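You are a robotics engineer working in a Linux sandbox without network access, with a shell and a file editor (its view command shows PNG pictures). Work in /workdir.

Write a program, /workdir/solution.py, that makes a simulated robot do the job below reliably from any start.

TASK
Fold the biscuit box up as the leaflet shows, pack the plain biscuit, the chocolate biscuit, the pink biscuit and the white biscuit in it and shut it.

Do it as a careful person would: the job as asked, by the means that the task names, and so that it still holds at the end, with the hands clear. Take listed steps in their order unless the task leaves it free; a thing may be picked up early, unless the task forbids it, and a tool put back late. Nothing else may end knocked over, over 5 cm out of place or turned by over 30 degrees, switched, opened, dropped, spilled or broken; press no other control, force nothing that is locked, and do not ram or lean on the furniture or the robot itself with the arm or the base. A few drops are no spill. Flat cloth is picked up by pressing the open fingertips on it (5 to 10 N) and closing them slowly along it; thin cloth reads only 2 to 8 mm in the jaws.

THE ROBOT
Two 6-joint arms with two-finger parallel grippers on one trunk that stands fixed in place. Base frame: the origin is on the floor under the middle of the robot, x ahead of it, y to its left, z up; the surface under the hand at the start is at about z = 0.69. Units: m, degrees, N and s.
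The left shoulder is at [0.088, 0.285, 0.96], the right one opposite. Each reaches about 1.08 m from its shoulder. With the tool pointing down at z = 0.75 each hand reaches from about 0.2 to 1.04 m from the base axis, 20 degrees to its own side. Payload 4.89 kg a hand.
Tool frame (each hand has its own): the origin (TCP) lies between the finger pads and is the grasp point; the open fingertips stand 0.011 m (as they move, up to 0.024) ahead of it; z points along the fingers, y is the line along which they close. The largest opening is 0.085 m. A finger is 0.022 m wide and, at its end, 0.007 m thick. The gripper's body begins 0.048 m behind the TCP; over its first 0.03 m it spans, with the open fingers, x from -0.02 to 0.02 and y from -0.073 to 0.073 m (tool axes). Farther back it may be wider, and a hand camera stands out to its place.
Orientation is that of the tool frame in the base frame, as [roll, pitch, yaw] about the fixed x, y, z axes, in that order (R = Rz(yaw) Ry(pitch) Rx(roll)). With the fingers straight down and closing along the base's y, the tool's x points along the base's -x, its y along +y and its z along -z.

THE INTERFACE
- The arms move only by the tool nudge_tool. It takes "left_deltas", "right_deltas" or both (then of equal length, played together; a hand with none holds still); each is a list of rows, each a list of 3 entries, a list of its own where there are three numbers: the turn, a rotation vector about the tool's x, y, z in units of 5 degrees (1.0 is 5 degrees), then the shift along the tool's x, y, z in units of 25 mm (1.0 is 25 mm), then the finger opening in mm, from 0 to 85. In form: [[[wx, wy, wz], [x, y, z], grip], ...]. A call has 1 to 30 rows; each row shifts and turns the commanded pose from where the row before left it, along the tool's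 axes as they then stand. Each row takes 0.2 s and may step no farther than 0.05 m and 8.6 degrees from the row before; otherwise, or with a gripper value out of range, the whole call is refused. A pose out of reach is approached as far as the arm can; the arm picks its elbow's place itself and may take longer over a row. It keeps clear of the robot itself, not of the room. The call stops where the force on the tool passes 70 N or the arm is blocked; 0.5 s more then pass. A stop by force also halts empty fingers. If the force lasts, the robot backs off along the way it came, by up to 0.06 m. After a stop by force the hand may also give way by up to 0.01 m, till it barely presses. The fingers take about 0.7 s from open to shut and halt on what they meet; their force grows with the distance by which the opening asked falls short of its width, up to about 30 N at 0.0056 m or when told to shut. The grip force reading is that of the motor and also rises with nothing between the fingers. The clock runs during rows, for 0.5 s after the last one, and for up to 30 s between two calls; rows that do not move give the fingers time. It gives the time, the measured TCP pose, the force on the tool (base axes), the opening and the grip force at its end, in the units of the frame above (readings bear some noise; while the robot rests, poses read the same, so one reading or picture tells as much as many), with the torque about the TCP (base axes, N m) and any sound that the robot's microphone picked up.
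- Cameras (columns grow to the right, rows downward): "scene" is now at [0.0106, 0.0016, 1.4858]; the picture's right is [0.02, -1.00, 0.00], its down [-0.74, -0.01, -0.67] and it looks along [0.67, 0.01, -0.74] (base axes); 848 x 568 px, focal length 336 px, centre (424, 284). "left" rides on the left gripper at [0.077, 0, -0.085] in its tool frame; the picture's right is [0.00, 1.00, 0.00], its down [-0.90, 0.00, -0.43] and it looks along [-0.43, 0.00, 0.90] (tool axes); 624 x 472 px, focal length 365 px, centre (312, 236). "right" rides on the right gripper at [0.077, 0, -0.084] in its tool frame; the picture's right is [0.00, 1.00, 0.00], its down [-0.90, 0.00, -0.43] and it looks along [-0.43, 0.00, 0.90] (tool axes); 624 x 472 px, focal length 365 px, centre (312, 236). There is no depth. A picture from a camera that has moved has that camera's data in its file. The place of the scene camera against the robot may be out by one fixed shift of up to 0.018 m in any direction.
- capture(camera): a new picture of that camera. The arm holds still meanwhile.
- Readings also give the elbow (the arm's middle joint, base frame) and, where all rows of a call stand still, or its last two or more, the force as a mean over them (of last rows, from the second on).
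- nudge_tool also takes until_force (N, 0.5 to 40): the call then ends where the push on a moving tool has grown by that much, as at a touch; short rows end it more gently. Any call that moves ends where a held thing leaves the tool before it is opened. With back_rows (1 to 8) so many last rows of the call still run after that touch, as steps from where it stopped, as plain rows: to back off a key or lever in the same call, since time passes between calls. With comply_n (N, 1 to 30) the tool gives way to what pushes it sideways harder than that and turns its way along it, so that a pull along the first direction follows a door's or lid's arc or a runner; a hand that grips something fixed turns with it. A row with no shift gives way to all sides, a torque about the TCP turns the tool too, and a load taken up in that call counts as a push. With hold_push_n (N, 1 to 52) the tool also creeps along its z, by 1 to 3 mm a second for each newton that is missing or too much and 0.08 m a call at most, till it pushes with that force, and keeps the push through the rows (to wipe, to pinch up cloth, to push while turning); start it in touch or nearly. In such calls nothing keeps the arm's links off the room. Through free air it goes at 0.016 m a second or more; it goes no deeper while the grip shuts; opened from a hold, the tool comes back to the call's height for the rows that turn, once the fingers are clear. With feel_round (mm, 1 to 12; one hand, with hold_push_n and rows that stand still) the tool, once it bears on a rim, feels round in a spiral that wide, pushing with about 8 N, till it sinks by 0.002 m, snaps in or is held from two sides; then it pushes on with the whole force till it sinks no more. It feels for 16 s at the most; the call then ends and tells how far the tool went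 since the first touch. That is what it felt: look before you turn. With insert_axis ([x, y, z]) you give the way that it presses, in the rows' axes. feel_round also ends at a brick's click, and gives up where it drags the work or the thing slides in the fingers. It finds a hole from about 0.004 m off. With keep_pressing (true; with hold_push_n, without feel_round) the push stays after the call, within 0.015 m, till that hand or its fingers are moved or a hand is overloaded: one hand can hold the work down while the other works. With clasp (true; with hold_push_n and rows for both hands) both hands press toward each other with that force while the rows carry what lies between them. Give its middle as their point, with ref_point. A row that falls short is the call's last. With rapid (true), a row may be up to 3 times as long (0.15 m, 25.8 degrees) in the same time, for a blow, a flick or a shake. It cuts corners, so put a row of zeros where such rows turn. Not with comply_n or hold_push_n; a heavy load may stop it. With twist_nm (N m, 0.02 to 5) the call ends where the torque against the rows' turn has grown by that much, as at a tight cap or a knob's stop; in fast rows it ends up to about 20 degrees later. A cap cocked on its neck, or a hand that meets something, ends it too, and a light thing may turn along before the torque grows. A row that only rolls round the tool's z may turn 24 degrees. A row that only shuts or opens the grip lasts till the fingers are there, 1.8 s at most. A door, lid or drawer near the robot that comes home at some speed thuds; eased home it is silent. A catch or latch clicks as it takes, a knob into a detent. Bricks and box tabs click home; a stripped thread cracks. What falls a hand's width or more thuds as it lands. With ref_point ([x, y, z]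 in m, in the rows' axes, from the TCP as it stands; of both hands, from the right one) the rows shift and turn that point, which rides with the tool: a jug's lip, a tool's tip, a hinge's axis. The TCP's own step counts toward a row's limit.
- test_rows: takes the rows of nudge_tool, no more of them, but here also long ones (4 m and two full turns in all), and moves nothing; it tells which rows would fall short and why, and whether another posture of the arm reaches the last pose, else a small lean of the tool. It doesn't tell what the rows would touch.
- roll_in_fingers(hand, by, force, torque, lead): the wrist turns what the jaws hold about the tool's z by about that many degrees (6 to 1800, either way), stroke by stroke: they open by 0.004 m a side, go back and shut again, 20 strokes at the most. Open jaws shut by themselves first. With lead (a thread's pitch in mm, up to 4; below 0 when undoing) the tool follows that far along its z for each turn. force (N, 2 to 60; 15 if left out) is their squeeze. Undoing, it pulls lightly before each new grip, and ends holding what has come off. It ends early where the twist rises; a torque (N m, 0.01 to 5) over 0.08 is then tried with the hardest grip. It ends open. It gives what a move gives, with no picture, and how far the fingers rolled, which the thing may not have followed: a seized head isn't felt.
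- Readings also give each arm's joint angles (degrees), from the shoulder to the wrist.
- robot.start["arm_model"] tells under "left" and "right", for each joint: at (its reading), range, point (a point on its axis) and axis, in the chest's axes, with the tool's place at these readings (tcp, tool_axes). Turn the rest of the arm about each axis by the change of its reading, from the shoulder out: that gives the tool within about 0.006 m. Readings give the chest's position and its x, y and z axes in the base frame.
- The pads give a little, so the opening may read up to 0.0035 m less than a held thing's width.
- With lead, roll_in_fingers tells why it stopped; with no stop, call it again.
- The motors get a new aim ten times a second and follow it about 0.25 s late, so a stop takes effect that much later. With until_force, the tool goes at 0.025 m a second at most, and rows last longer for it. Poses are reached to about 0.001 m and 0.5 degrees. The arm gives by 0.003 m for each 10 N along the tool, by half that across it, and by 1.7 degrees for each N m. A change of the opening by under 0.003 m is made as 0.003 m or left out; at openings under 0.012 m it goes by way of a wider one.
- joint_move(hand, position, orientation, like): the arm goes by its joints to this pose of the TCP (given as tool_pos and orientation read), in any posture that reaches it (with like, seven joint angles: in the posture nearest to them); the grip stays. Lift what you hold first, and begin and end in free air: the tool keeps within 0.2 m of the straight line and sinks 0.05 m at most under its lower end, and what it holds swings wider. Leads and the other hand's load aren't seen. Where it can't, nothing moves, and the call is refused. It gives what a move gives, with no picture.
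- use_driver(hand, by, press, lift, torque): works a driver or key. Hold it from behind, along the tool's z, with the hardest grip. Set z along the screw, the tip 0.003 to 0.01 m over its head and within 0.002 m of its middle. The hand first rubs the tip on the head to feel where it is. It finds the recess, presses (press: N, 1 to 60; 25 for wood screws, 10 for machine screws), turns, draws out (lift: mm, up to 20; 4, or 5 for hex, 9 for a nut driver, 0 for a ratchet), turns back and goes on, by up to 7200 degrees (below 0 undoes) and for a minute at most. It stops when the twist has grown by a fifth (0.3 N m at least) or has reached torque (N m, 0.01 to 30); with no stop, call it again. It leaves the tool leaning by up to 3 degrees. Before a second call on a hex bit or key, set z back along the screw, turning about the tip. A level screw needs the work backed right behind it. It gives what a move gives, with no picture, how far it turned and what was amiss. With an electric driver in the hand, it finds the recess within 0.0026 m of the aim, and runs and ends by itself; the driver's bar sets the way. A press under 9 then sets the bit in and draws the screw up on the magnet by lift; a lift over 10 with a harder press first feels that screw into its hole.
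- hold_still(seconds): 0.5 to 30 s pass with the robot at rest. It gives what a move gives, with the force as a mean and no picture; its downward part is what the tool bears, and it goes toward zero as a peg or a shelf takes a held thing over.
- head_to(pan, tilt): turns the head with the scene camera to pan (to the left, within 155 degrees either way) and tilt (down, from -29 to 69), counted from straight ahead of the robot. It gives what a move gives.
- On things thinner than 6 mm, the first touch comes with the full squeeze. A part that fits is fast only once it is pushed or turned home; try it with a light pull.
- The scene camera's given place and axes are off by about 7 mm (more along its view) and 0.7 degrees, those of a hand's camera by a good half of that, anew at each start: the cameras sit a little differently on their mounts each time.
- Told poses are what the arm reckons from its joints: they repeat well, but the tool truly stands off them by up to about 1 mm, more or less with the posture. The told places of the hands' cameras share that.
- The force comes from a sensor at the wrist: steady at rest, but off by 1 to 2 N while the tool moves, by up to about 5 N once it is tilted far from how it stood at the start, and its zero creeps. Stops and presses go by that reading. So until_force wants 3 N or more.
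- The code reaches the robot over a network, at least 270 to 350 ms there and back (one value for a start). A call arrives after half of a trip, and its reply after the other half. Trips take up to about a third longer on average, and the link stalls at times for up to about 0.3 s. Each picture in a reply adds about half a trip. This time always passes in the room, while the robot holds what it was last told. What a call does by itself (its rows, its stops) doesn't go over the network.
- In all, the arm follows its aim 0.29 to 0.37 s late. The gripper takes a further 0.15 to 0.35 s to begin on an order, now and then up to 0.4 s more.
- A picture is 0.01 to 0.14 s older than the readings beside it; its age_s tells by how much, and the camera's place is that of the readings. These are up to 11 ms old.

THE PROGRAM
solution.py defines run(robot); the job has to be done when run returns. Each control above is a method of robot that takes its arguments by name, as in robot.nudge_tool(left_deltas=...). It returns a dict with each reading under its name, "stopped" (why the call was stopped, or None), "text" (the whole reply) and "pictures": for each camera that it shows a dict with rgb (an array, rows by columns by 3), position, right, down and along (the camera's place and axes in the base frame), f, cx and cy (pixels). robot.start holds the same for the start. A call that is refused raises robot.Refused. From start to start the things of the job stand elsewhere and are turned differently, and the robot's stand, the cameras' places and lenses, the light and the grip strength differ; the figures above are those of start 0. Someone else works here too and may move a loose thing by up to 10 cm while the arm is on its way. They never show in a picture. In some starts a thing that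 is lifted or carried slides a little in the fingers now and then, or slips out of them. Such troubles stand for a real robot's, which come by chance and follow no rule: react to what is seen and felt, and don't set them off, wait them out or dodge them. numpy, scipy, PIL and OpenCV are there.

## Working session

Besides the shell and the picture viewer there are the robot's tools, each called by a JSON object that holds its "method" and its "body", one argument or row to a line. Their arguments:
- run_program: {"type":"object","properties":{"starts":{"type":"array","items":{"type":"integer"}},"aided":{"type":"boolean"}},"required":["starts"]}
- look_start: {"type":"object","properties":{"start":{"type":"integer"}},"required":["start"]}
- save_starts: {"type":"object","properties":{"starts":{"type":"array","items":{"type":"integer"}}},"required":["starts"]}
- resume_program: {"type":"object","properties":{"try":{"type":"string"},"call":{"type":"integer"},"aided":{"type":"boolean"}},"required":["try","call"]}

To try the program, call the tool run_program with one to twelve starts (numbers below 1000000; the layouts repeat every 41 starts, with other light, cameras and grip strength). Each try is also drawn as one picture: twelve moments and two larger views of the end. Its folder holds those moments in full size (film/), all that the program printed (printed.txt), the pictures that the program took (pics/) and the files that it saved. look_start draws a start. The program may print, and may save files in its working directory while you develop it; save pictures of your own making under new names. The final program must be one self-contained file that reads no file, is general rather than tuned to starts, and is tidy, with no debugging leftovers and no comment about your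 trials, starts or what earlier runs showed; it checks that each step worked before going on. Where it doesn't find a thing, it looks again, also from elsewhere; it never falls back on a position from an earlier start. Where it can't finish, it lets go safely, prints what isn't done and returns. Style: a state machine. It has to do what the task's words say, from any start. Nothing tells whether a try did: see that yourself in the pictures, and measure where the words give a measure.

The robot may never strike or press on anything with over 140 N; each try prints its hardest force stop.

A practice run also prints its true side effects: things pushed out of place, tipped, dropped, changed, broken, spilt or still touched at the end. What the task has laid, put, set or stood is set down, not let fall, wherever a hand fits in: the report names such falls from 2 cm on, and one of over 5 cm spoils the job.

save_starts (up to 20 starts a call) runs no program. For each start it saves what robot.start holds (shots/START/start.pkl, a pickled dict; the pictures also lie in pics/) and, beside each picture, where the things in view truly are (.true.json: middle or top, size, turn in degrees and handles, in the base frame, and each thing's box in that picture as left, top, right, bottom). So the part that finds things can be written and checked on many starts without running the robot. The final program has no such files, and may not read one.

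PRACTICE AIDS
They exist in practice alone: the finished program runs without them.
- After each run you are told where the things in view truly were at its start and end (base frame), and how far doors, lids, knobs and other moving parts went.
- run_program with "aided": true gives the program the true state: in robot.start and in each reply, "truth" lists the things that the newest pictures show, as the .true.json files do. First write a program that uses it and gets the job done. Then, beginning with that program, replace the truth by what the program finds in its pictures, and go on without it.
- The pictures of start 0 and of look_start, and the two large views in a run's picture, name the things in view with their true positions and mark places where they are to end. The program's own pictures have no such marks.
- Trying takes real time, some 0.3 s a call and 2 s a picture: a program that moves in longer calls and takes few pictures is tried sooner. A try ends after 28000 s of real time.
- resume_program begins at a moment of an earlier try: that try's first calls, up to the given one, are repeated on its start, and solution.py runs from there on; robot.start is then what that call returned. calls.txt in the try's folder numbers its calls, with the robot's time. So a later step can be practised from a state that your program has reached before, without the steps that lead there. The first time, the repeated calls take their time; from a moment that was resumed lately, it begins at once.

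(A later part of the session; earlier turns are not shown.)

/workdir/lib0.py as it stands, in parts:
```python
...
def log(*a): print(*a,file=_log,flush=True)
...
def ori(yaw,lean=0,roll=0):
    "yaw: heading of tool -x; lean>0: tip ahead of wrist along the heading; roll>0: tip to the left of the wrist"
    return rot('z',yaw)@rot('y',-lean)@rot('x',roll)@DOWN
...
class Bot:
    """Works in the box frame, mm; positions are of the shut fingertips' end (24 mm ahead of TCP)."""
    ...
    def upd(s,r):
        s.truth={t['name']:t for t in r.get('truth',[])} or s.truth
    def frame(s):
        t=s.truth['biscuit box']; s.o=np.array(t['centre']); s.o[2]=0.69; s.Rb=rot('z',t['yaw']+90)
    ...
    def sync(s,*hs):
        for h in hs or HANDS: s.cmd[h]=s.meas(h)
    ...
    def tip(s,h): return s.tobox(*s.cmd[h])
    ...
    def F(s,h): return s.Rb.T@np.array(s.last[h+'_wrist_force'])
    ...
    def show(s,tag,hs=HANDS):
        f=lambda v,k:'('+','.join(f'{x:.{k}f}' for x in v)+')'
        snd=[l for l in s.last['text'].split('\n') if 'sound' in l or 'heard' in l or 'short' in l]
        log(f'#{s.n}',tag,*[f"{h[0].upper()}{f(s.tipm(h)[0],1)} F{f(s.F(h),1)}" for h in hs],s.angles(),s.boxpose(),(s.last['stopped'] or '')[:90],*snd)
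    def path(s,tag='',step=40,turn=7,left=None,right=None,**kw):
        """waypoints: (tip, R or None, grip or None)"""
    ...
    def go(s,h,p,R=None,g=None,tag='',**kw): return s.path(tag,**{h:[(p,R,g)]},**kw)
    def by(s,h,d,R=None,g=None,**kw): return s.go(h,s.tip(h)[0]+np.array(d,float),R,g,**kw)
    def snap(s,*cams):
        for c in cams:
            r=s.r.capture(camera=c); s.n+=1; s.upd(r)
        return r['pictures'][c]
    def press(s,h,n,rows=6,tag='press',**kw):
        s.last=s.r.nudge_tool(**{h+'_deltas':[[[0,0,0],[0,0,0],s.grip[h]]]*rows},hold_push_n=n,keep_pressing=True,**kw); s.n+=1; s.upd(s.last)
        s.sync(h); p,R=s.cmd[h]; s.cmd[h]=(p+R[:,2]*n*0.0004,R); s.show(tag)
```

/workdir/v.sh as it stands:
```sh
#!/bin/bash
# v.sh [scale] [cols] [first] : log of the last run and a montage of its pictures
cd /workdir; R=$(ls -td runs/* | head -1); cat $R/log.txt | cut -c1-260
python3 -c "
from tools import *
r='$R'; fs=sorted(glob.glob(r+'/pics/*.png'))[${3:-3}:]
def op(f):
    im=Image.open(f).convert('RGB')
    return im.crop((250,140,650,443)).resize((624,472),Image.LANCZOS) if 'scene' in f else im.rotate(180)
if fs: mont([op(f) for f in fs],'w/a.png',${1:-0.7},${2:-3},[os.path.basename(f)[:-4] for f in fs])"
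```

```bash
cd /workdir; ./v.sh
```

```text
#1 hover L(0.0,49.4,8.1) F(0.4,-0.4,1.5) R(0.4,-160.5,7.9) F(0.1,0.5,0.3)  box(0,0,1,y0,t0) 
#2  L(-0.2,49.5,8.2) F(0.6,-0.2,1.3) R(0.0,-160.1,0.0) F(0.4,0.5,1.1)  box(0,0,1,y0,t0) stopped in row 6 (right hand): the force on the tool changed by as much as was asked; the 
#3  L(-0.2,49.4,8.2) F(0.5,-0.1,1.3) R(-0.2,-154.0,1.1) F(0.3,0.0,0.4)  box(0,0,1,y0,t0) 
#4 press L(0.5,47.8,5.2) F(-3.4,8.1,23.5) R(-0.4,-153.9,1.6) F(0.2,0.2,0.0)  box(1,-1,1,y0,t0) 
#6 edge L(0.7,47.6,5.2) F(-3.1,7.4,23.9) R(-0.8,-149.5,1.2) F(0.5,-1.1,-0.1)  box(1,-2,1,y0,t0) stopped in row 8 (right hand): the force on the tool changed by as much as was asked; the 
#7 press L(0.8,47.5,5.2) F(-3.2,7.0,23.6) R(-0.6,-149.6,1.5) F(-0.9,-3.4,-0.3)  box(1,-2,1,y0,t0) 
#8 press L(0.8,47.5,5.2) F(-3.2,7.3,23.7) R(-0.5,-149.6,1.2) F(0.6,-5.7,0.6)  box(1,-2,1,y0,t0) 
#9 press L(0.8,47.5,5.2) F(-3.0,7.2,23.9) R(-0.5,-149.6,1.4) F(0.6,-8.1,-0.1)  box(1,-2,1,y0,t0) 
#10 press L(0.8,47.5,5.2) F(-2.8,7.5,23.5) R(-0.5,-149.5,1.3) F(0.0,-10.9,0.7)  box(1,-2,1,y0,t0) 
#11 th5 L(0.9,47.5,5.2) F(-2.8,7.3,23.7) R(-0.4,-149.4,5.5) F(0.4,-10.7,-0.8) RS=5 box(1,-2,1,y0,t0) 
#12 th10 L(0.9,47.5,5.2) F(-2.6,7.9,23.7) R(-0.2,-148.8,9.5) F(0.5,-9.2,-1.6) RS=9 box(1,-2,1,y0,t0) 
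#14 th15 L(0.9,47.5,5.2) F(-2.4,7.1,23.7) R(0.1,-143.5,14.4) F(0.0,-0.1,-0.2)  box(1,-2,1,y0,t0) 
#15 th20 L(1.0,47.4,5.2) F(-2.2,6.8,23.5) R(-0.6,-142.4,18.5) F(-0.2,0.2,-0.1)  box(1,-2,1,y0,t0) 
#16 th30 L(1.0,47.4,5.2) F(-2.4,6.5,23.5) R(-0.0,-138.2,26.8) F(-0.1,-0.1,-0.3)  box(1,-2,1,y0,t0) 
#18 th40 L(1.0,47.3,5.2) F(-2.6,6.1,23.5) R(-0.2,-133.3,33.6) F(-0.1,0.1,-0.2)  box(1,-2,1,y0,t0) 
#19 th50 L(1.0,47.1,5.2) F(-2.1,6.0,23.2) R(-0.8,-127.1,40.3) F(-0.3,-0.1,-0.1)  box(1,-2,1,y0,t0) 
#21 off L(1.0,47.0,5.2) F(-2.3,6.6,23.6) R(0.1,-157.1,50.0) F(0.3,1.0,0.2)  box(1,-2,1,y0,t0) 
#22  L(1.0,47.0,5.2) F(-1.8,5.5,23.1) R(-0.3,-157.0,50.4) F(0.3,0.7,0.3)  box(1,-2,1,y0,t0) 
#23  L(1.2,46.5,5.2) F(-1.0,4.2,22.8) R(-0.3,-157.0,50.3) F(0.3,0.6,0.0)  box(2,-3,1,y0,t0) 
```

```bash
cd /workdir; cat > solution.py <<'EOF'
import sys; sys.path.insert(0,'/workdir')
from lib0 import *
def run(robot):
    b=Bot(robot); b.frame()
    b.path('hover',left=[((0,-20,100),ori(-90,25),0),((0,-20,11),)],right=[((0,-170,100),ori(90),0),((0,-160,8),)])
    b.press('left',25,tag=None or 'press')
    b.snap('scene')
    L=51.2
    for ov,top,lean in ((4,12,0),(6,16,0),(6,24,-2),(6,40,0),(4,60,0)):
        b.go('right',(0,-160,5),ori(90,lean),tag=None)
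        b.go('right',(0,-160,-5),until_force=3,step=2,tag=None); z=b.tip('right')[0][2]
        b.go('right',(0,-156,z-0.3),tag=None)
        b.go('right',(0,-144,z-0.3),until_force=4,step=1,tag='edge')
        p=b.tip('right')[0]+[0,ov,-0.5]
        b.go('right',p,tag='press')
        for th in np.linspace(0,top,5)[1:]:
            t=np.radians(th)
            b.go('right',p+[0,L*(1-np.cos(t)),L*np.sin(t)],tag=f'th{th}',step=3)
        b.snap('right')
        b.by('right',(0,-30,10),tag='off')
        b.go('right',(0,-170,20),tag='off')
EOF
```

```text
(no output)
```

{"method": "run_program", "body": {
  "starts": [3],
  "aided": true
}}

```text
start 3: the program ran to its end; ended at 97 s after 63 calls; force stops 0; side effects: box is still touched; picture: runs/008_start3/film.png
truly, at the start (base frame, m): biscuit box middle [0.664, -0.13, 0.691], turned -90.0 degrees; plain biscuit middle [0.713, 0.172, 0.708], turned 33.0 degrees; biscuit box inside top [0.666, -0.13, 0.693], turned -90.0 degrees; chocolate biscuit middle [0.664, 0.242, 0.708], turned 83.0 degrees; pink biscuit middle [0.635, 0.121, 0.708], turned 133.0 degrees; white biscuit middle [0.586, 0.191, 0.708], turned -177.0 degrees; biscuit tray middle [0.65, 0.182, 0.694], turned 123.0 degrees; box leaflet middle [0.93, 0.237, 0.823], turned -93.0 degrees; biscuit box right side middle [0.664, -0.242, 0.691], turned to -0.0 degrees (shut 90.0, open 0.0); biscuit box right front ear middle [0.562, -0.242, 0.691], turned to -0.0 degrees (shut 90.0, open 0.0); biscuit box front wall middle [0.562, -0.13, 0.691], turned to -0.0 degrees (shut 90.0, open 0.0); biscuit box wall top middle [0.533, -0.13, 0.691], turned to -0.0 degrees (shut 90.0, open 0.0); biscuit box inner wall middle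 [0.505, -0.13, 0.691], turned to -0.0 degrees (shut 90.0, open 0.0); biscuit box right back ear middle [0.766, -0.242, 0.691], turned to 0.0 degrees (shut 90.0, open 0.0); biscuit box back wall middle [0.767, -0.13, 0.691], turned to -0.0 degrees (shut 90.0, open 0.0); biscuit box left side middle [0.664, -0.018, 0.691], turned to -0.0 degrees (shut 90.0, open 0.0)
truly, at the end (base frame, m): biscuit box middle [0.667, -0.134, 0.691], turned -90.0 degrees; plain biscuit middle [0.713, 0.172, 0.708], turned 33.0 degrees; biscuit box inside top [0.668, -0.134, 0.693], turned -90.0 degrees; chocolate biscuit middle [0.664, 0.242, 0.708], turned 83.0 degrees; pink biscuit middle [0.635, 0.121, 0.708], turned 133.0 degrees; white biscuit middle [0.586, 0.191, 0.708], turned -177.0 degrees; biscuit box right side middle [0.666, -0.241, 0.706], turned to 33.7 degrees (shut 90.0, open 0.0); biscuit box front wall middle [0.564, -0.133, 0.692], turned to 0.0 degrees (shut 90.0, open 0.0); biscuit box back wall middle [0.769, -0.134, 0.691], turned to 0.0 degrees (shut 90.0, open 0.0); biscuit box right front ear middle [0.563, -0.241, 0.706], turned to -0.0 degrees (shut 90.0, open 0.0); biscuit box right back ear middle [0.768, -0.242, 0.706], turned to 0.0 degrees (shut 90.0, open 0.0); biscuit box left side middle [0.667, -0.021, 0.692], turned to 0.0 degrees (shut 90.0, open 0.0); biscuit box wall top middle [0.536, -0.133, 0.692], turned to -0.0 degrees (shut 90.0, open 0.0); biscuit box inner wall middle [0.507, -0.133, 0.692], turned to -0.0 degrees (shut 90.0, open 0.0); biscuit box left front ear middle [0.565, -0.021, 0.692], turned to 0.0 degrees (shut 90.0, open 0.0); biscuit box lid middle [0.866, -0.135, 0.691], turned to -0.0 degrees (shut 90.0, open 0.0)
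truly, parts that move: biscuit box right side turns from 90 (shut) to 0 (open) degrees: -0 at the start, -0 to 69.1 on the way, 33.7 at the end; biscuit box right front ear turns from 90 (shut) to 0 (open) degrees: -0 at the start, -0 to -0 on the way, -0 at the end; biscuit box front wall turns from 90 (shut) to 0 (open) degrees: -0 at the start, -0 to -0 on the way, 0 at the end; biscuit box wall top turns from 90 (shut) to 0 (open) degrees: -0 at the start, -0 to -0 on the way, -0 at the end; biscuit box inner wall turns from 90 (shut) to 0 (open) degrees: -0 at the start, -0 to -0 on the way, -0 at the end; biscuit box right back ear turns from 90 (shut) to 0 (open) degrees: 0 at the start, 0 to 0 on the way, 0 at the end; biscuit box back wall turns from 90 (shut) to 0 (open) degrees: -0 at the start, -0 to -0 on the way, 0 at the end; biscuit box left side turns from 90 (shut) to 0 (open) degrees: -0 at the start, -0 to -0 on the way, 0 at the end
```

```bash
cd /workdir; ./v.sh | sed 's/ L([^)]*) F([^)]*)//'
```

```text
#1 hover R(0.1,-159.9,7.4) F(-0.3,0.3,-0.2)  box(0,0,1,y0,t0) 
#2 press R(-0.4,-160.0,7.5) F(0.0,0.2,0.2)  box(2,-3,1,y0,t0) 
#7 edge R(0.3,-151.8,0.1) F(0.7,-1.0,2.0)  box(2,-4,1,y0,t0) stopped in row 7 (right hand): the force on the tool changed by as much as was asked; the 
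#8 press R(0.3,-151.9,0.2) F(-3.2,-11.1,2.8)  box(2,-4,1,y0,t0) 
#9 th3.0 R(0.7,-151.8,1.0) F(-1.8,-11.3,0.1) RS=1 box(2,-4,1,y0,t0) 
#10 th6.0 R(0.3,-151.6,3.7) F(1.0,-10.7,-0.7) RS=4 box(2,-4,1,y0,t0) 
#11 th9.0 R(0.5,-151.2,6.2) F(-1.1,-10.2,-1.4) RS=7 box(2,-4,1,y0,t0) 
#12 th12.0 R(0.3,-150.9,9.1) F(2.1,-10.1,-1.8) RS=10 box(2,-4,1,y0,t0) 
#14 off R(0.8,-176.8,19.9) F(0.3,0.4,-0.2)  box(2,-4,1,y0,t0) 
#15 off R(0.1,-169.9,19.8) F(0.0,0.0,-0.1)  box(2,-4,1,y0,t0) 
#19 edge R(0.0,-152.2,0.1) F(1.0,-1.7,1.5)  box(2,-4,1,y0,t0) stopped in row 7 (right hand): the force on the tool changed by as much as was asked; the 
#20 press R(0.0,-152.2,0.3) F(0.4,-16.5,2.1)  box(2,-4,1,y0,t0) 
#21 th4.0 R(0.0,-152.1,2.2) F(1.0,-16.5,-0.3) RS=2 box(2,-4,1,y0,t0) 
#22 th8.0 R(-0.1,-151.6,5.7) F(0.7,-15.1,-0.2) RS=6 box(2,-4,1,y0,t0) 
#23 th12.0 R(0.0,-151.0,9.4) F(1.1,-15.3,-1.0) RS=10 box(2,-4,1,y0,t0) 
#24 th16.0 R(0.2,-150.3,12.6) F(1.2,-14.6,-1.1) RS=14 box(2,-4,1,y0,t0) 
#26 off R(0.2,-174.4,23.1) F(0.1,0.5,-0.3)  box(2,-4,1,y0,t0) 
#27 off R(0.3,-169.8,19.6) F(0.3,0.3,0.0)  box(2,-4,1,y0,t0) 
#31 edge R(0.5,-152.5,0.4) F(1.3,-1.5,1.6)  box(2,-4,1,y0,t0) stopped in row 7 (right hand): the force on the tool changed by as much as was asked; the 
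#32 press R(0.4,-152.4,0.6) F(-0.2,-17.4,2.6)  box(2,-4,1,y0,t0) 
#33 th6.0 R(0.3,-150.6,4.0) F(1.8,-13.7,-0.6) RS=4 box(2,-3,1,y0,t0) 
#34 th12.0 R(0.2,-149.9,9.4) F(1.6,-13.7,-0.8) RS=10 box(2,-3,1,y0,t0) 
#35 th18.0 R(0.1,-148.4,15.0) F(1.2,-13.3,-1.2) RS=17 box(2,-3,1,y0,t0) 
#36 th24.0 R(0.2,-146.6,20.6) F(1.2,-14.0,1.1) RS=23 box(2,-3,1,y0,t0) 
#38 off R(-0.3,-171.5,29.8) F(0.1,0.6,0.2) RS=6 box(2,-3,1,y0,t0) 
#39 off R(-0.6,-170.2,19.0) F(0.2,0.5,0.0) RS=6 box(2,-3,1,y0,t0) 
#43 edge R(0.7,-150.9,0.1) F(0.6,-1.5,1.6) RS=6 box(2,-3,1,y0,t0) stopped in row 9 (right hand): the force on the tool changed by as much as was asked; the 
#44 press R(0.6,-150.7,0.3) F(0.4,-15.3,2.1) RS=6 box(2,-3,1,y0,t0) 
#45 th10.0 R(0.3,-149.5,8.5) F(0.6,-13.0,0.7) RS=15 box(3,-3,1,y0,t0) 
#46 th20.0 R(0.7,-146.4,16.9) F(1.2,-11.6,1.0) RS=26 box(3,-3,1,y0,t0) 
#47 th30.0 R(0.5,-141.4,25.7) F(0.5,-9.9,2.0) RS=37 box(3,-3,1,y0,t0) 
#48 th40.0 R(0.8,-134.9,32.9) F(1.9,-6.7,1.6) RS=48 box(3,-3,1,y0,t0) 
#50 off R(0.3,-162.4,41.9) F(-0.2,0.6,-0.3) RS=21 box(3,-3,1,y0,t0) 
#51 off R(-0.0,-169.7,19.6) F(0.3,0.6,0.1) RS=21 box(3,-3,1,y0,t0) 
#55 edge R(0.6,-148.4,0.4) F(0.7,-1.2,-0.2) RS=22 box(3,-3,1,y0,t0) stopped in row 11 (right hand): the force on the tool changed by as much as was asked; the
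#56 press R(0.5,-147.9,1.1) F(-0.5,-10.2,2.9) RS=22 box(3,-3,1,y0,t0) 
#57 th15.0 R(0.6,-143.3,12.6) F(-0.6,-1.1,-0.7) RS=35 box(3,-3,1,y0,t0) 
#58 th30.0 R(0.4,-138.5,25.0) F(-1.0,-2.5,-1.7) RS=44 box(3,-3,1,y0,t0) 
#59 th45.0 R(0.5,-130.6,35.7) F(0.8,-3.2,-1.5) RS=56 box(3,-3,1,y0,t0) 
#60 th60.0 R(-0.2,-120.3,43.2) F(-0.7,-3.0,-1.6) RS=69 box(3,-3,1,y0,t0) 
#62 off R(1.2,-149.5,53.4) F(0.0,0.4,-0.1) RS=34 box(3,-4,1,y0,t0) 
#63 off R(0.5,-171.2,19.2) F(0.0,0.2,0.3) RS=34 box(3,-4,1,y0,t0) 
```

```bash
cd /workdir
cat >> lib0.py <<'EOF'
def unit(deg): return np.array([np.cos(np.radians(deg)),np.sin(np.radians(deg))])
def lift_edge(b,h,hinge,out,L,top,ov=6,yawR=None):
    "hinge: xy point; out: heading (deg) from hinge to free edge"
    o=np.r_[unit(out),0]; H=np.r_[hinge,0]; R=ori(out+180) if yawR is None else yawR
    b.path(None,**{h:[(H+o*(L+21)+[0,0,60],R),(H+o*(L+21)+[0,0,5],)]})
    b.by(h,(0,0,-10),until_force=3,step=2,tag=None)
    b.by(h,-o*20+[0,0,-.3],until_force=4,step=1,tag='edge')
    p=b.tip(h)[0]-o*ov+[0,0,-.5]
    b.path('lift',step=3,**{h:[(p,)]+[(p-o*L*(1-unit(t)[0])*1.0+o*ov*max(0,t-25)/40*0.6+[0,0,L*unit(t)[1]],) for t in np.arange(3,top+.1,3)]})
def side_pt(s,th,r,R,u=0):
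    "tip position with the leading edge on the side's outer face; s=+1 left, -1 right"
    c,n=unit(th); E=np.array([u,s*(86.5+r*c+1.5*n),1.5+r*n-1.5*c])
    return E+11*R[:,0]
EOF
cat > solution.py <<'EOF'
import sys; sys.path.insert(0,'/workdir')
from lib0 import *
def run(robot):
    b=Bot(robot); b.frame()
    b.path('hover',left=[((0,10,100),ori(-90,20),0),((0,10,9),)],right=[((0,-170,100),ori(90),0)])
    b.press('left',25)
    b.snap('scene'); b.frame()
    lift_edge(b,'right',(0,-86.5),-90,51.2,54)
    R=ori(90)
    b.by('right',(0,-25,0),tag='off')
    b.go('right',(0,-150,25))
    for top in (90,110,130,145,160,170):
        pts=[(side_pt(-1,t,42,R),) for t in np.arange(90,top+.1,5)]
        b.path(f'top{top}',right=[((0,-125,38),)]+pts,step=8)
        if top>140: b.snap('right')
        b.path('back',right=pts[::-1]+[((0,-150,38),)],step=8)
    b.snap('right','scene')
    robot.hold_still(seconds=30); b.by('right',(0,0,0),tag='30s')
EOF
```

```text
(no output)
```

{"method": "run_program", "body": {
  "starts": [3],
  "aided": true
}}

```text
start 3: the program ran to its end; ended at 111 s after 28 calls; force stops 0; side effects: box is still touched; picture: runs/009_start3/film.png
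truly, at the start (base frame, m): biscuit box middle [0.664, -0.13, 0.691], turned -90.0 degrees; plain biscuit middle [0.713, 0.172, 0.708], turned 33.0 degrees; biscuit box inside top [0.666, -0.13, 0.693], turned -90.0 degrees; chocolate biscuit middle [0.664, 0.242, 0.708], turned 83.0 degrees; pink biscuit middle [0.635, 0.121, 0.708], turned 133.0 degrees; white biscuit middle [0.586, 0.191, 0.708], turned -177.0 degrees; biscuit tray middle [0.65, 0.182, 0.694], turned 123.0 degrees; box leaflet middle [0.93, 0.237, 0.823], turned -93.0 degrees; biscuit box right side middle [0.664, -0.242, 0.691], turned to -0.0 degrees (shut 90.0, open 0.0); biscuit box right front ear middle [0.562, -0.242, 0.691], turned to -0.0 degrees (shut 90.0, open 0.0); biscuit box front wall middle [0.562, -0.13, 0.691], turned to -0.0 degrees (shut 90.0, open 0.0); biscuit box wall top middle [0.533, -0.13, 0.691], turned to -0.0 degrees (shut 90.0, open 0.0); biscuit box inner wall middle [0.505, -0.13, 0.691], turned to -0.0 degrees (shut 90.0, open 0.0); biscuit box right back ear middle [0.766, -0.242, 0.691], turned to 0.0 degrees (shut 90.0, open 0.0); biscuit box back wall middle [0.767, -0.13, 0.691], turned to -0.0 degrees (shut 90.0, open 0.0); biscuit box left side middle [0.664, -0.018, 0.691], turned to -0.0 degrees (shut 90.0, open 0.0)
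truly, at the end (base frame, m): biscuit box middle [0.666, -0.134, 0.691], turned -90.0 degrees; plain biscuit middle [0.713, 0.172, 0.708], turned 33.0 degrees; biscuit box inside top [0.667, -0.134, 0.693], turned -90.0 degrees; chocolate biscuit middle [0.664, 0.242, 0.708], turned 83.0 degrees; pink biscuit middle [0.635, 0.121, 0.708], turned 133.0 degrees; white biscuit middle [0.586, 0.191, 0.708], turned -177.0 degrees; biscuit box right side middle [0.665, -0.246, 0.692], turned to 0.0 degrees (shut 90.0, open 0.0); biscuit box left side middle [0.667, -0.022, 0.692], turned to 0.0 degrees (shut 90.0, open 0.0); biscuit box front wall middle [0.563, -0.133, 0.691], turned to -0.0 degrees (shut 90.0, open 0.0); biscuit box back wall middle [0.768, -0.135, 0.691], turned to 0.0 degrees (shut 90.0, open 0.0); biscuit box right back ear middle [0.767, -0.247, 0.692], turned to 0.0 degrees (shut 90.0, open 0.0); biscuit box right front ear middle [0.562, -0.245, 0.692], turned to 0.0 degrees (shut 90.0, open 0.0); biscuit box wall top middle [0.535, -0.133, 0.692], turned to -0.0 degrees (shut 90.0, open 0.0); biscuit box left back ear middle [0.768, -0.023, 0.692], turned to 0.0 degrees (shut 90.0, open 0.0); biscuit box left front ear middle [0.564, -0.021, 0.692], turned to -0.0 degrees (shut 90.0, open 0.0); biscuit box inner wall middle [0.506, -0.133, 0.692], turned to -0.0 degrees (shut 90.0, open 0.0)
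truly, parts that move: biscuit box right side turns from 90 (shut) to 0 (open) degrees: -0 at the start, -0 to -0 on the way, 0 at the end; biscuit box right front ear turns from 90 (shut) to 0 (open) degrees: -0 at the start, -0 to -0 on the way, 0 at the end; biscuit box front wall turns from 90 (shut) to 0 (open) degrees: -0 at the start, -0 to -0 on the way, -0 at the end; biscuit box wall top turns from 90 (shut) to 0 (open) degrees: -0 at the start, -0 to -0 on the way, -0 at the end; biscuit box inner wall turns from 90 (shut) to 0 (open) degrees: -0 at the start, -0 to -0 on the way, -0 at the end; biscuit box right back ear turns from 90 (shut) to 0 (open) degrees: 0 at the start, 0 to 0 on the way, 0 at the end; biscuit box back wall turns from 90 (shut) to 0 (open) degrees: -0 at the start, -0 to -0 on the way, 0 at the end; biscuit box left side turns from 90 (shut) to 0 (open) degrees: -0 at the start, -0 to -0 on the way, 0 at the end
```

```bash
cd /workdir; ./v.sh | sed 's/ L([^)]*) F([^)]*)//'
```

```text
#1 hover R(0.4,-170.2,99.6) F(-0.3,0.4,0.3)  box(0,0,1,y0,t0) 
#2 press R(-0.1,-170.1,100.0) F(-0.2,0.5,0.4)  box(1,-2,1,y0,t0) 
#6 edge R(-0.4,-151.6,0.4) F(-0.3,0.4,0.1)  box(0,0,1,y0,t0) stopped in row 10 (right hand): the force on the tool changed by as much as was asked; the
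#7 lift R(0.1,-127.0,40.7) F(0.0,0.2,-0.5)  box(0,0,1,y0,t0) 
#8 off R(0.0,-152.1,41.0) F(-0.1,0.6,-0.2)  box(0,-1,1,y0,t0) 
#9  R(0.9,-150.1,24.3) F(-0.1,0.2,0.0)  box(0,-1,1,y0,t0) 
#10 top90 R(-0.2,-98.5,43.2) F(0.1,0.6,0.4)  box(0,-1,1,y0,t0) 
#11 back R(0.1,-150.2,37.5) F(-0.1,0.2,0.2)  box(1,-1,1,y0,t0) 
#12 top110 R(0.7,-85.2,41.3) F(0.1,-0.2,0.0)  box(1,-1,1,y0,t0) 
#13 back R(0.2,-150.2,37.6) F(-0.2,0.8,0.5)  box(1,-1,1,y0,t0) 
#14 top130 R(-0.1,-72.4,34.4) F(-0.2,-0.1,0.4)  box(1,-1,1,y0,t0) 
#15 back R(0.5,-150.6,37.7) F(0.0,0.4,-0.1)  box(1,-1,1,y0,t0) 
#16 top145 R(0.1,-64.8,26.1) F(-0.1,0.3,0.3)  box(1,-1,1,y0,t0) 
#18 back R(0.4,-150.8,37.2) F(-0.2,0.9,-0.4)  box(1,-1,1,y0,t0) 
#19 top160 R(0.2,-59.5,17.2) F(0.0,0.0,-0.1)  box(1,-2,1,y0,t0) 
#21 back R(0.5,-151.3,37.3) F(0.3,0.0,0.7)  box(1,-2,1,y0,t0) 
#22 top170 R(-0.1,-58.2,10.3) F(0.1,-0.5,0.8)  box(1,-2,1,y0,t0) 
#24 back R(0.2,-151.0,37.1) F(0.1,0.7,0.2)  box(1,-2,1,y0,t0) 
#27 30s R(0.2,-151.1,37.1) F(0.2,0.7,0.1)  box(1,-2,1,y0,t0) 
```

View /workdir/w/a.png

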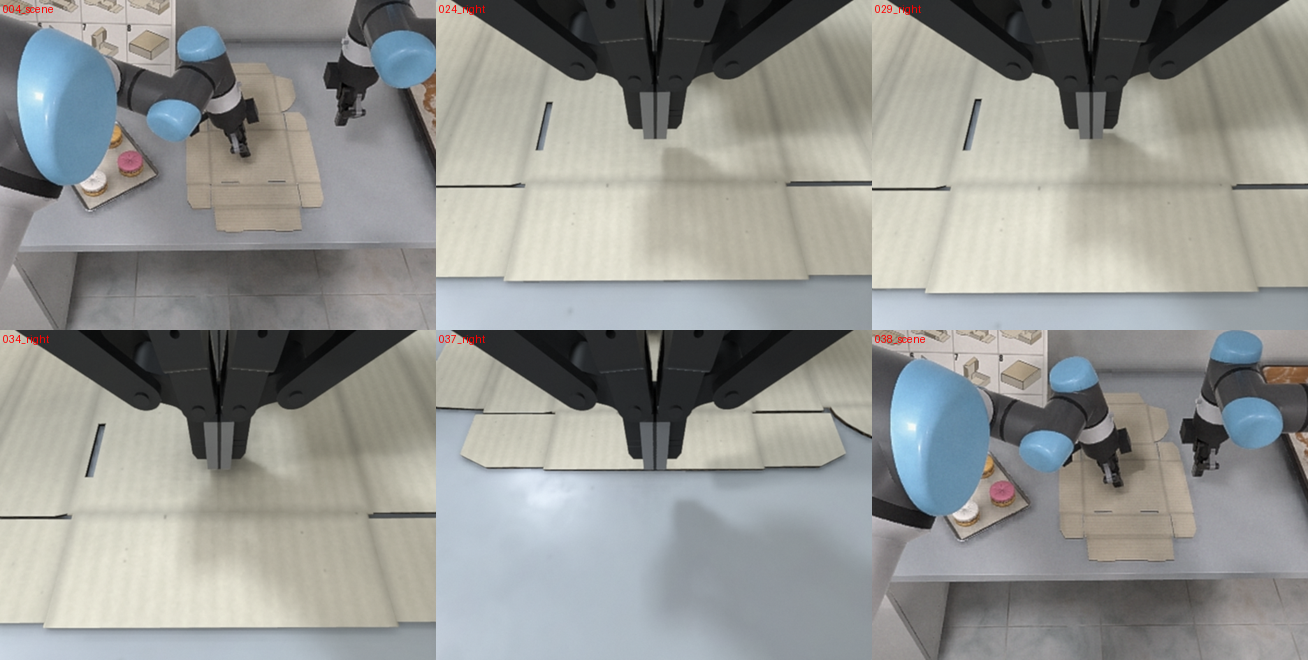

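```bash
cd /workdir; python3 - <<'EOF'
s=open('lib0.py').read()
i=s.index('def lift_edge'); j=s.index('def side_pt')
s=s[:i]+'''def lift_edge(b,h,hinge,out,L,top,force=16,R=None):
    "hinge: xy point; out: heading (deg) from hinge to free edge"
    o=np.r_[unit(out),0]; H=np.r_[hinge,0]; R=ori(out+180) if R is None else R
    b.path(None,**{h:[(H+o*(L+19)+[0,0,60],R),(H+o*(L+19)+[0,0,5],)]})
    b.by(h,(0,0,-10),until_force=3,step=2,tag=None)
    f0=b.F(h)@o
    b.by(h,-o*9+[0,0,-.3],step=2,tag='edge')
    for k in range(6):
        f=b.F(h)@o-f0
        if f>force-2: break
        b.by(h,-o*min(4,(force-f)/2.6),step=2,tag='edge')
    p=b.tip(h)[0]; ov=force/2.6
    b.path('lift',step=3,**{h:[(p-o*L*(1-unit(t)[0])*1.0+o*ov*max(0,t-25)/40*0.6+[0,0,L*unit(t)[1]],) for t in np.arange(3,top+.1,3)]})
'''+s[j:]
s=s.replace("""        s.last=s.r.nudge_tool(**{h+'_deltas':[[[0,0,0],[0,0,0],s.grip[h]]]*rows},hold_push_n=n,keep_pressing=True,**kw); s.n+=1; s.upd(s.last)
        s.sync(h); p,R=s.cmd[h]; s.cmd[h]=(p+R[:,2]*n*0.0004,R); s.show(tag)""","""        ax=s.cmd[h][1].T@[0,0,-1.]
        s.last=s.r.nudge_tool(**{h+'_deltas':[[[0,0,0],[0,0,0],s.grip[h]]]*rows},hold_push_n=n,keep_pressing=True,insert_axis=list(ax),**kw); s.n+=1; s.upd(s.last)
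        s.sync(h); p,R=s.cmd[h]; s.cmd[h]=(p+R@ax*n*0.0004,R); s.show(tag)""")
open('lib0.py','w').write(s)
EOF
```

```text
(no output)
```

{"method": "run_program", "body": {
  "starts": [3],
  "aided": true
}}

```text
start 3: the program ran to its end; ended at 113 s after 31 calls; force stops 0; side effects: box is still touched; picture: runs/010_start3/film.png
truly, at the start (base frame, m): biscuit box middle [0.664, -0.13, 0.691], turned -90.0 degrees; plain biscuit middle [0.713, 0.172, 0.708], turned 33.0 degrees; biscuit box inside top [0.666, -0.13, 0.693], turned -90.0 degrees; chocolate biscuit middle [0.664, 0.242, 0.708], turned 83.0 degrees; pink biscuit middle [0.635, 0.121, 0.708], turned 133.0 degrees; white biscuit middle [0.586, 0.191, 0.708], turned -177.0 degrees; biscuit tray middle [0.65, 0.182, 0.694], turned 123.0 degrees; box leaflet middle [0.93, 0.237, 0.823], turned -93.0 degrees; biscuit box right side middle [0.664, -0.242, 0.691], turned to -0.0 degrees (shut 90.0, open 0.0); biscuit box right front ear middle [0.562, -0.242, 0.691], turned to -0.0 degrees (shut 90.0, open 0.0); biscuit box front wall middle [0.562, -0.13, 0.691], turned to -0.0 degrees (shut 90.0, open 0.0); biscuit box wall top middle [0.533, -0.13, 0.691], turned to -0.0 degrees (shut 90.0, open 0.0); biscuit box inner wall middle [0.505, -0.13, 0.691], turned to -0.0 degrees (shut 90.0, open 0.0); biscuit box right back ear middle [0.766, -0.242, 0.691], turned to 0.0 degrees (shut 90.0, open 0.0); biscuit box back wall middle [0.767, -0.13, 0.691], turned to -0.0 degrees (shut 90.0, open 0.0); biscuit box left side middle [0.664, -0.018, 0.691], turned to -0.0 degrees (shut 90.0, open 0.0)
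truly, at the end (base frame, m): biscuit box middle [0.666, -0.13, 0.691], turned -91.0 degrees; plain biscuit middle [0.713, 0.172, 0.708], turned 33.0 degrees; biscuit box inside top [0.668, -0.13, 0.693], turned -91.0 degrees; chocolate biscuit middle [0.664, 0.242, 0.708], turned 83.0 degrees; pink biscuit middle [0.635, 0.121, 0.708], turned 133.0 degrees; white biscuit middle [0.586, 0.191, 0.708], turned -177.0 degrees; biscuit box right side middle [0.665, -0.24, 0.702], turned to 24.2 degrees (shut 90.0, open 0.0); biscuit box left side middle [0.667, -0.018, 0.692], turned to 0.0 degrees (shut 90.0, open 0.0); biscuit box front wall middle [0.564, -0.129, 0.692], turned to 0.0 degrees (shut 90.0, open 0.0); biscuit box back wall middle [0.769, -0.131, 0.691], turned to 0.0 degrees (shut 90.0, open 0.0); biscuit box right front ear middle [0.563, -0.239, 0.702], turned to 0.0 degrees (shut 90.0, open 0.0); biscuit box right back ear middle [0.767, -0.241, 0.702], turned to 0.0 degrees (shut 90.0, open 0.0); biscuit box wall top middle [0.535, -0.129, 0.692], turned to -0.0 degrees (shut 90.0, open 0.0); biscuit box left front ear middle [0.565, -0.017, 0.692], turned to 0.0 degrees (shut 90.0, open 0.0); biscuit box left back ear middle [0.769, -0.019, 0.692], turned to 0.0 degrees (shut 90.0, open 0.0); biscuit box inner wall middle [0.507, -0.128, 0.692], turned to -0.0 degrees (shut 90.0, open 0.0)
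truly, parts that move: biscuit box right side turns from 90 (shut) to 0 (open) degrees: -0 at the start, -0 to 55 on the way, 24.2 at the end; biscuit box right front ear turns from 90 (shut) to 0 (open) degrees: -0 at the start, -0 to -0 on the way, 0 at the end; biscuit box front wall turns from 90 (shut) to 0 (open) degrees: -0 at the start, -0 to -0 on the way, 0 at the end; biscuit box wall top turns from 90 (shut) to 0 (open) degrees: -0 at the start, -0 to -0 on the way, -0 at the end; biscuit box inner wall turns from 90 (shut) to 0 (open) degrees: -0 at the start, -0 to -0 on the way, -0 at the end; biscuit box right back ear turns from 90 (shut) to 0 (open) degrees: 0 at the start, 0 to 0 on the way, 0 at the end; biscuit box back wall turns from 90 (shut) to 0 (open) degrees: -0 at the start, -0 to -0 on the way, 0 at the end; biscuit box left side turns from 90 (shut) to 0 (open) degrees: -0 at the start, -0 to -0 on the way, 0 at the end
```

```bash
cd /workdir; ./v.sh | sed '4,$s/ L([^)]*) F([^)]*)//'
```

```text
#1 hover L(0.1,10.0,9.1) F(0.3,-0.6,1.7) R(-0.1,-169.8,99.1) F(-0.6,0.4,0.1)  box(0,0,1,y0,t0) 
#2 press L(0.0,9.8,6.2) F(-6.4,3.3,25.3) R(-0.6,-169.7,99.6) F(-0.2,0.3,0.3)  box(0,0,1,y0,t0) 
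#6 edge L(0.2,9.7,6.2) F(-5.6,3.0,25.0) R(-0.2,-148.5,0.4) F(0.7,-3.1,1.7)  box(1,0,1,y0,t0) 
#7 edge R(-0.2,-148.3,0.5) F(0.0,-12.9,1.7)  box(1,0,1,y0,t0) 
#8 edge R(0.1,-147.2,0.4) F(-0.2,-13.7,2.0)  box(1,1,1,y0,t0) 
#9 edge R(0.3,-146.9,0.4) F(-0.4,-16.0,1.8)  box(1,1,1,y0,t0) 
#10 lift R(0.3,-125.7,42.5) F(0.0,-7.4,3.5) RS=55 box(2,2,1,y0,t0) 
#11 off R(-0.3,-147.5,40.6) F(0.1,0.1,-0.5) RS=24 box(2,2,1,y0,t0) 
#12  R(-0.2,-150.6,24.7) F(-0.2,0.5,0.4) RS=24 box(2,1,1,y0,t0) 
#13 top90 R(-0.6,-99.2,43.8) F(-0.3,0.0,-0.1) RS=24 box(2,1,1,y0,t0) 
#14 back R(-0.9,-150.1,38.0) F(0.3,0.3,0.1) RS=24 box(2,1,1,y0,t0) 
#15 top110 R(-0.0,-85.6,41.5) F(0.1,-0.1,0.1) RS=24 box(2,1,1,y0,t0) 
#16 back R(-0.6,-151.0,37.6) F(0.3,0.8,-0.2) RS=24 box(2,1,1,y0,t0) 
#17 top130 R(-0.5,-72.5,34.5) F(-0.2,-0.1,0.5) RS=24 box(2,1,1,y0,t0) 
#18 back R(-0.7,-151.0,37.9) F(0.1,0.9,0.0) RS=24 box(2,1,1,y0,t0) 
#19 top145 R(-0.4,-65.2,26.6) F(0.0,0.5,0.2) RS=24 box(2,1,1,y0,t0) 
#21 back R(-0.4,-151.7,37.8) F(0.5,0.7,0.4) RS=24 box(2,1,1,y0,t0) 
#22 top160 R(-0.8,-59.8,17.2) F(0.0,0.2,0.0) RS=24 box(2,1,1,y0,t0) 
#24 back R(0.2,-151.7,37.4) F(0.3,0.7,-0.3) RS=24 box(2,1,1,y0,t0) 
#25 top170 R(-0.6,-58.6,9.4) F(-0.1,0.5,0.1) RS=24 box(2,0,1,y0,t0) 
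#27 back R(-0.7,-151.7,36.5) F(0.3,0.8,0.0) RS=24 box(2,0,1,y0,t0) 
#30 30s R(-0.7,-151.8,36.5) F(0.2,0.7,0.3) RS=24 box(2,0,1,y-1,t0) 
```

```bash
cd /workdir; cat > solution.py <<'EOF'
import sys; sys.path.insert(0,'/workdir')
from lib0 import *
def run(robot):
    b=Bot(robot); b.frame()
    b.path('hover',left=[((0,10,100),ori(-90,20),0),((0,10,9),)],right=[((0,-170,100),ori(90),0)])
    b.press('left',35)
    b.snap('scene'); b.frame()
    lift_edge(b,'right',(0,-86.5),-90,51.2,54,15)
    R=ori(90)
    b.by('right',(0,-25,0),tag='off')
    b.go('right',(0,-155,8))
    b.path('up',right=[((0,-86.5-51.2*unit(t)[0]-12,51.2*unit(t)[1]-10),) for t in range(25,81,5)])
    for top in (90,110,130,145,160,170):
        pts=[(side_pt(-1,t,42,R),) for t in np.arange(90,top+.1,5)]
        b.path(f'top{top}',right=[((0,-125,25),)]*(top>90)+pts,step=8)
        if top>140: b.snap('right')
        b.path('back',right=pts[::-1]+[((0,-150,25),)],step=8)
    b.snap('right','scene')
    robot.hold_still(seconds=30); b.by('right',(0,0,0),tag='30s')
EOF
```

```text
(no output)
```

{"method": "run_program", "body": {
  "starts": [3],
  "aided": true
}}

```text
start 3: the program ran to its end; ended at 113 s after 30 calls; force stops 0; side effects: box is still touched; picture: runs/011_start3/film.png
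truly, at the start (base frame, m): biscuit box middle [0.664, -0.13, 0.691], turned -90.0 degrees; plain biscuit middle [0.713, 0.172, 0.708], turned 33.0 degrees; biscuit box inside top [0.666, -0.13, 0.693], turned -90.0 degrees; chocolate biscuit middle [0.664, 0.242, 0.708], turned 83.0 degrees; pink biscuit middle [0.635, 0.121, 0.708], turned 133.0 degrees; white biscuit middle [0.586, 0.191, 0.708], turned -177.0 degrees; biscuit tray middle [0.65, 0.182, 0.694], turned 123.0 degrees; box leaflet middle [0.93, 0.237, 0.823], turned -93.0 degrees; biscuit box right side middle [0.664, -0.242, 0.691], turned to -0.0 degrees (shut 90.0, open 0.0); biscuit box right front ear middle [0.562, -0.242, 0.691], turned to -0.0 degrees (shut 90.0, open 0.0); biscuit box front wall middle [0.562, -0.13, 0.691], turned to -0.0 degrees (shut 90.0, open 0.0); biscuit box wall top middle [0.533, -0.13, 0.691], turned to -0.0 degrees (shut 90.0, open 0.0); biscuit box inner wall middle [0.505, -0.13, 0.691], turned to -0.0 degrees (shut 90.0, open 0.0); biscuit box right back ear middle [0.766, -0.242, 0.691], turned to 0.0 degrees (shut 90.0, open 0.0); biscuit box back wall middle [0.767, -0.13, 0.691], turned to -0.0 degrees (shut 90.0, open 0.0); biscuit box left side middle [0.664, -0.018, 0.691], turned to -0.0 degrees (shut 90.0, open 0.0)
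truly, at the end (base frame, m): biscuit box middle [0.667, -0.131, 0.691], turned -90.0 degrees; plain biscuit middle [0.713, 0.172, 0.708], turned 33.0 degrees; biscuit box inside top [0.668, -0.131, 0.693], turned -90.0 degrees; chocolate biscuit middle [0.664, 0.242, 0.708], turned 83.0 degrees; pink biscuit middle [0.635, 0.121, 0.708], turned 133.0 degrees; white biscuit middle [0.586, 0.191, 0.708], turned -177.0 degrees; biscuit box right side middle [0.666, -0.217, 0.717], turned to 92.2 degrees (shut 90.0, open 0.0); biscuit box left side middle [0.667, -0.019, 0.691], turned to 0.0 degrees (shut 90.0, open 0.0); biscuit box right front ear middle [0.57, -0.235, 0.718], turned to -39.8 degrees (shut 90.0, open 0.0); biscuit box front wall middle [0.564, -0.131, 0.691], turned to -0.0 degrees (shut 90.0, open 0.0); biscuit box back wall middle [0.769, -0.132, 0.691], turned to 0.0 degrees (shut 90.0, open 0.0); biscuit box right back ear middle [0.761, -0.235, 0.718], turned to -39.8 degrees (shut 90.0, open 0.0); biscuit box wall top middle [0.535, -0.13, 0.692], turned to -0.0 degrees (shut 90.0, open 0.0); biscuit box left front ear middle [0.565, -0.019, 0.692], turned to -0.0 degrees (shut 90.0, open 0.0); biscuit box left back ear middle [0.769, -0.02, 0.692], turned to 0.0 degrees (shut 90.0, open 0.0); biscuit box inner wall middle [0.507, -0.13, 0.692], turned to -0.0 degrees (shut 90.0, open 0.0)
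truly, parts that move: biscuit box right side turns from 90 (shut) to 0 (open) degrees: -0 at the start, -0 to 161 on the way, 92.2 at the end; biscuit box right front ear turns from 90 (shut) to 0 (open) degrees: -0 at the start, -78.1 to -0 on the way, -39.8 at the end; biscuit box front wall turns from 90 (shut) to 0 (open) degrees: -0 at the start, -0 to -0 on the way, -0 at the end; biscuit box wall top turns from 90 (shut) to 0 (open) degrees: -0 at the start, -0 to -0 on the way, -0 at the end; biscuit box inner wall turns from 90 (shut) to 0 (open) degrees: -0 at the start, -0 to -0 on the way, -0 at the end; biscuit box right back ear turns from 90 (shut) to 0 (open) degrees: 0 at the start, -78.1 to 0 on the way, -39.8 at the end; biscuit box back wall turns from 90 (shut) to 0 (open) degrees: -0 at the start, -0 to -0 on the way, 0 at the end; biscuit box left side turns from 90 (shut) to 0 (open) degrees: -0 at the start, -0 to -0 on the way, 0 at the end
```

```bash
cd /workdir; ./v.sh | sed '4,$s/ L([^)]*) F([^)]*)//'
```

```text
#1 hover L(0.1,10.0,9.1) F(0.3,-0.6,1.7) R(-0.1,-169.8,99.1) F(-0.6,0.4,0.1)  box(0,0,1,y0,t0) 
#2 press L(0.0,9.8,6.1) F(-9.4,4.8,35.3) R(-0.7,-169.5,100.1) F(-0.2,0.3,0.3)  box(0,0,1,y0,t0) 
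#6 edge L(0.4,9.6,6.1) F(-8.4,4.3,34.8) R(0.5,-148.6,0.3) F(1.2,-2.4,1.0)  box(1,-1,1,y0,t0) 
#7 edge R(0.5,-148.5,0.4) F(0.0,-13.3,1.1)  box(1,-1,1,y0,t0) 
#8 lift R(0.7,-127.9,42.2) F(0.3,-7.1,3.1) RS=54 box(1,0,1,y0,t0) 
#9 off R(0.2,-149.5,40.7) F(0.0,0.6,-0.2) RS=24 box(1,0,1,y0,t0) 
#10  R(0.1,-154.8,8.0) F(0.2,0.2,0.0) RS=24 box(1,0,1,y0,t0) 
#11 up R(0.5,-108.5,41.0) F(0.9,-3.8,0.6) RS=79 box(1,0,1,y0,t0) 
#12 top90 R(0.4,-99.8,42.8) F(0.8,-2.8,-1.5) RS=89 box(1,0,1,y0,t0) 
#13 back R(0.1,-149.5,24.2) F(0.0,0.6,0.1) RS=44 box(1,0,1,y0,t0) 
#14 top110 R(0.0,-85.9,40.7) F(1.9,-3.5,-0.1) RS=109 box(1,-1,1,y0,t0) 
#15 back R(0.3,-150.4,23.4) F(0.0,0.8,0.2) RS=56 box(1,-1,1,y0,t0) 
#16 top130 R(0.1,-72.8,34.2) F(0.4,-3.2,1.0) RS=130 box(2,-1,1,y0,t0) 
#17 back R(0.1,-150.1,22.9) F(0.0,0.5,-0.1) RS=67 box(2,-1,1,y0,t0) 
#18 top145 R(-0.1,-67.4,28.0) F(-1.5,-8.4,6.6) RS=141 RF=-11 RB=-11 box(2,-1,1,y0,t0) 
#20 back R(-0.7,-150.7,22.8) F(-0.1,0.4,0.1) RS=78 RF=-3 RB=-3 box(2,-1,1,y0,t0) 
  OFF right 7.6 ["right joints allow a turn about the tool's z of: [250.0, -90.0]"]
#21 top160 R(0.3,-63.9,22.8) F(-3.6,-12.9,17.9) RS=150 RF=-35 RB=-34 box(2,-1,1,y0,t0) 
#23 back R(-0.1,-151.2,22.2) F(0.0,0.7,0.3) RS=86 RF=-30 RB=-30 box(2,-1,1,y0,t0) 
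  OFF right 6.6 ["right joints allow a turn about the tool's z of: [250.0, -90.0]"]
#24 top170 R(0.2,-60.9,15.3) F(-3.7,-10.9,19.1) RS=161 RF=-78 RB=-78 box(2,-1,1,y0,t0) 
#26 back R(0.3,-151.4,21.5) F(0.5,0.1,0.0) RS=92 RF=-40 RB=-40 box(2,-1,1,y0,t0) 
#29 30s R(0.3,-151.4,21.6) F(0.3,0.4,0.2) RS=92 RF=-40 RB=-40 box(3,-1,1,y0,t0) 
```

```bash
cd /workdir
cat > solution.py <<'EOF'
import sys; sys.path.insert(0,'/workdir')
from lib0 import *
def run(robot):
    b=Bot(robot); b.frame()
    b.path(None,left=[((0,10,100),ori(-90,20),0),((0,10,9),)],right=[((0,-170,100),ori(90),0)])
    b.press('left',35)
    b.snap('scene'); b.frame()
    lift_edge(b,'right',(0,-86.5),-90,51.2,54,15)
    R=ori(90)
    b.by('right',(0,-25,0),tag='off')
    b.go('right',(0,-155,8),tag=None)
    b.path(None,right=[((0,-86.5-51.2*unit(t)[0]-12,51.2*unit(t)[1]-10),) for t in range(25,81,5)])
    for k,(top,dwell) in enumerate(((130,0),(130,0),(130,0),(130,10),(130,30),(135,0),(140,0))):
        pts=[(side_pt(-1,t,42,R),) for t in np.arange(90,top+.1,5)]
        b.path(f'top{top} {dwell}',right=[((0,-125,25),)]*(k>0)+pts,step=8)
        if dwell: robot.hold_still(seconds=dwell); b.by('right',(0,0,0),tag='dwelt')
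        b.path('back',right=pts[::-1]+[((0,-150,25),)],step=8)
EOF
```

```text
(no output)
```

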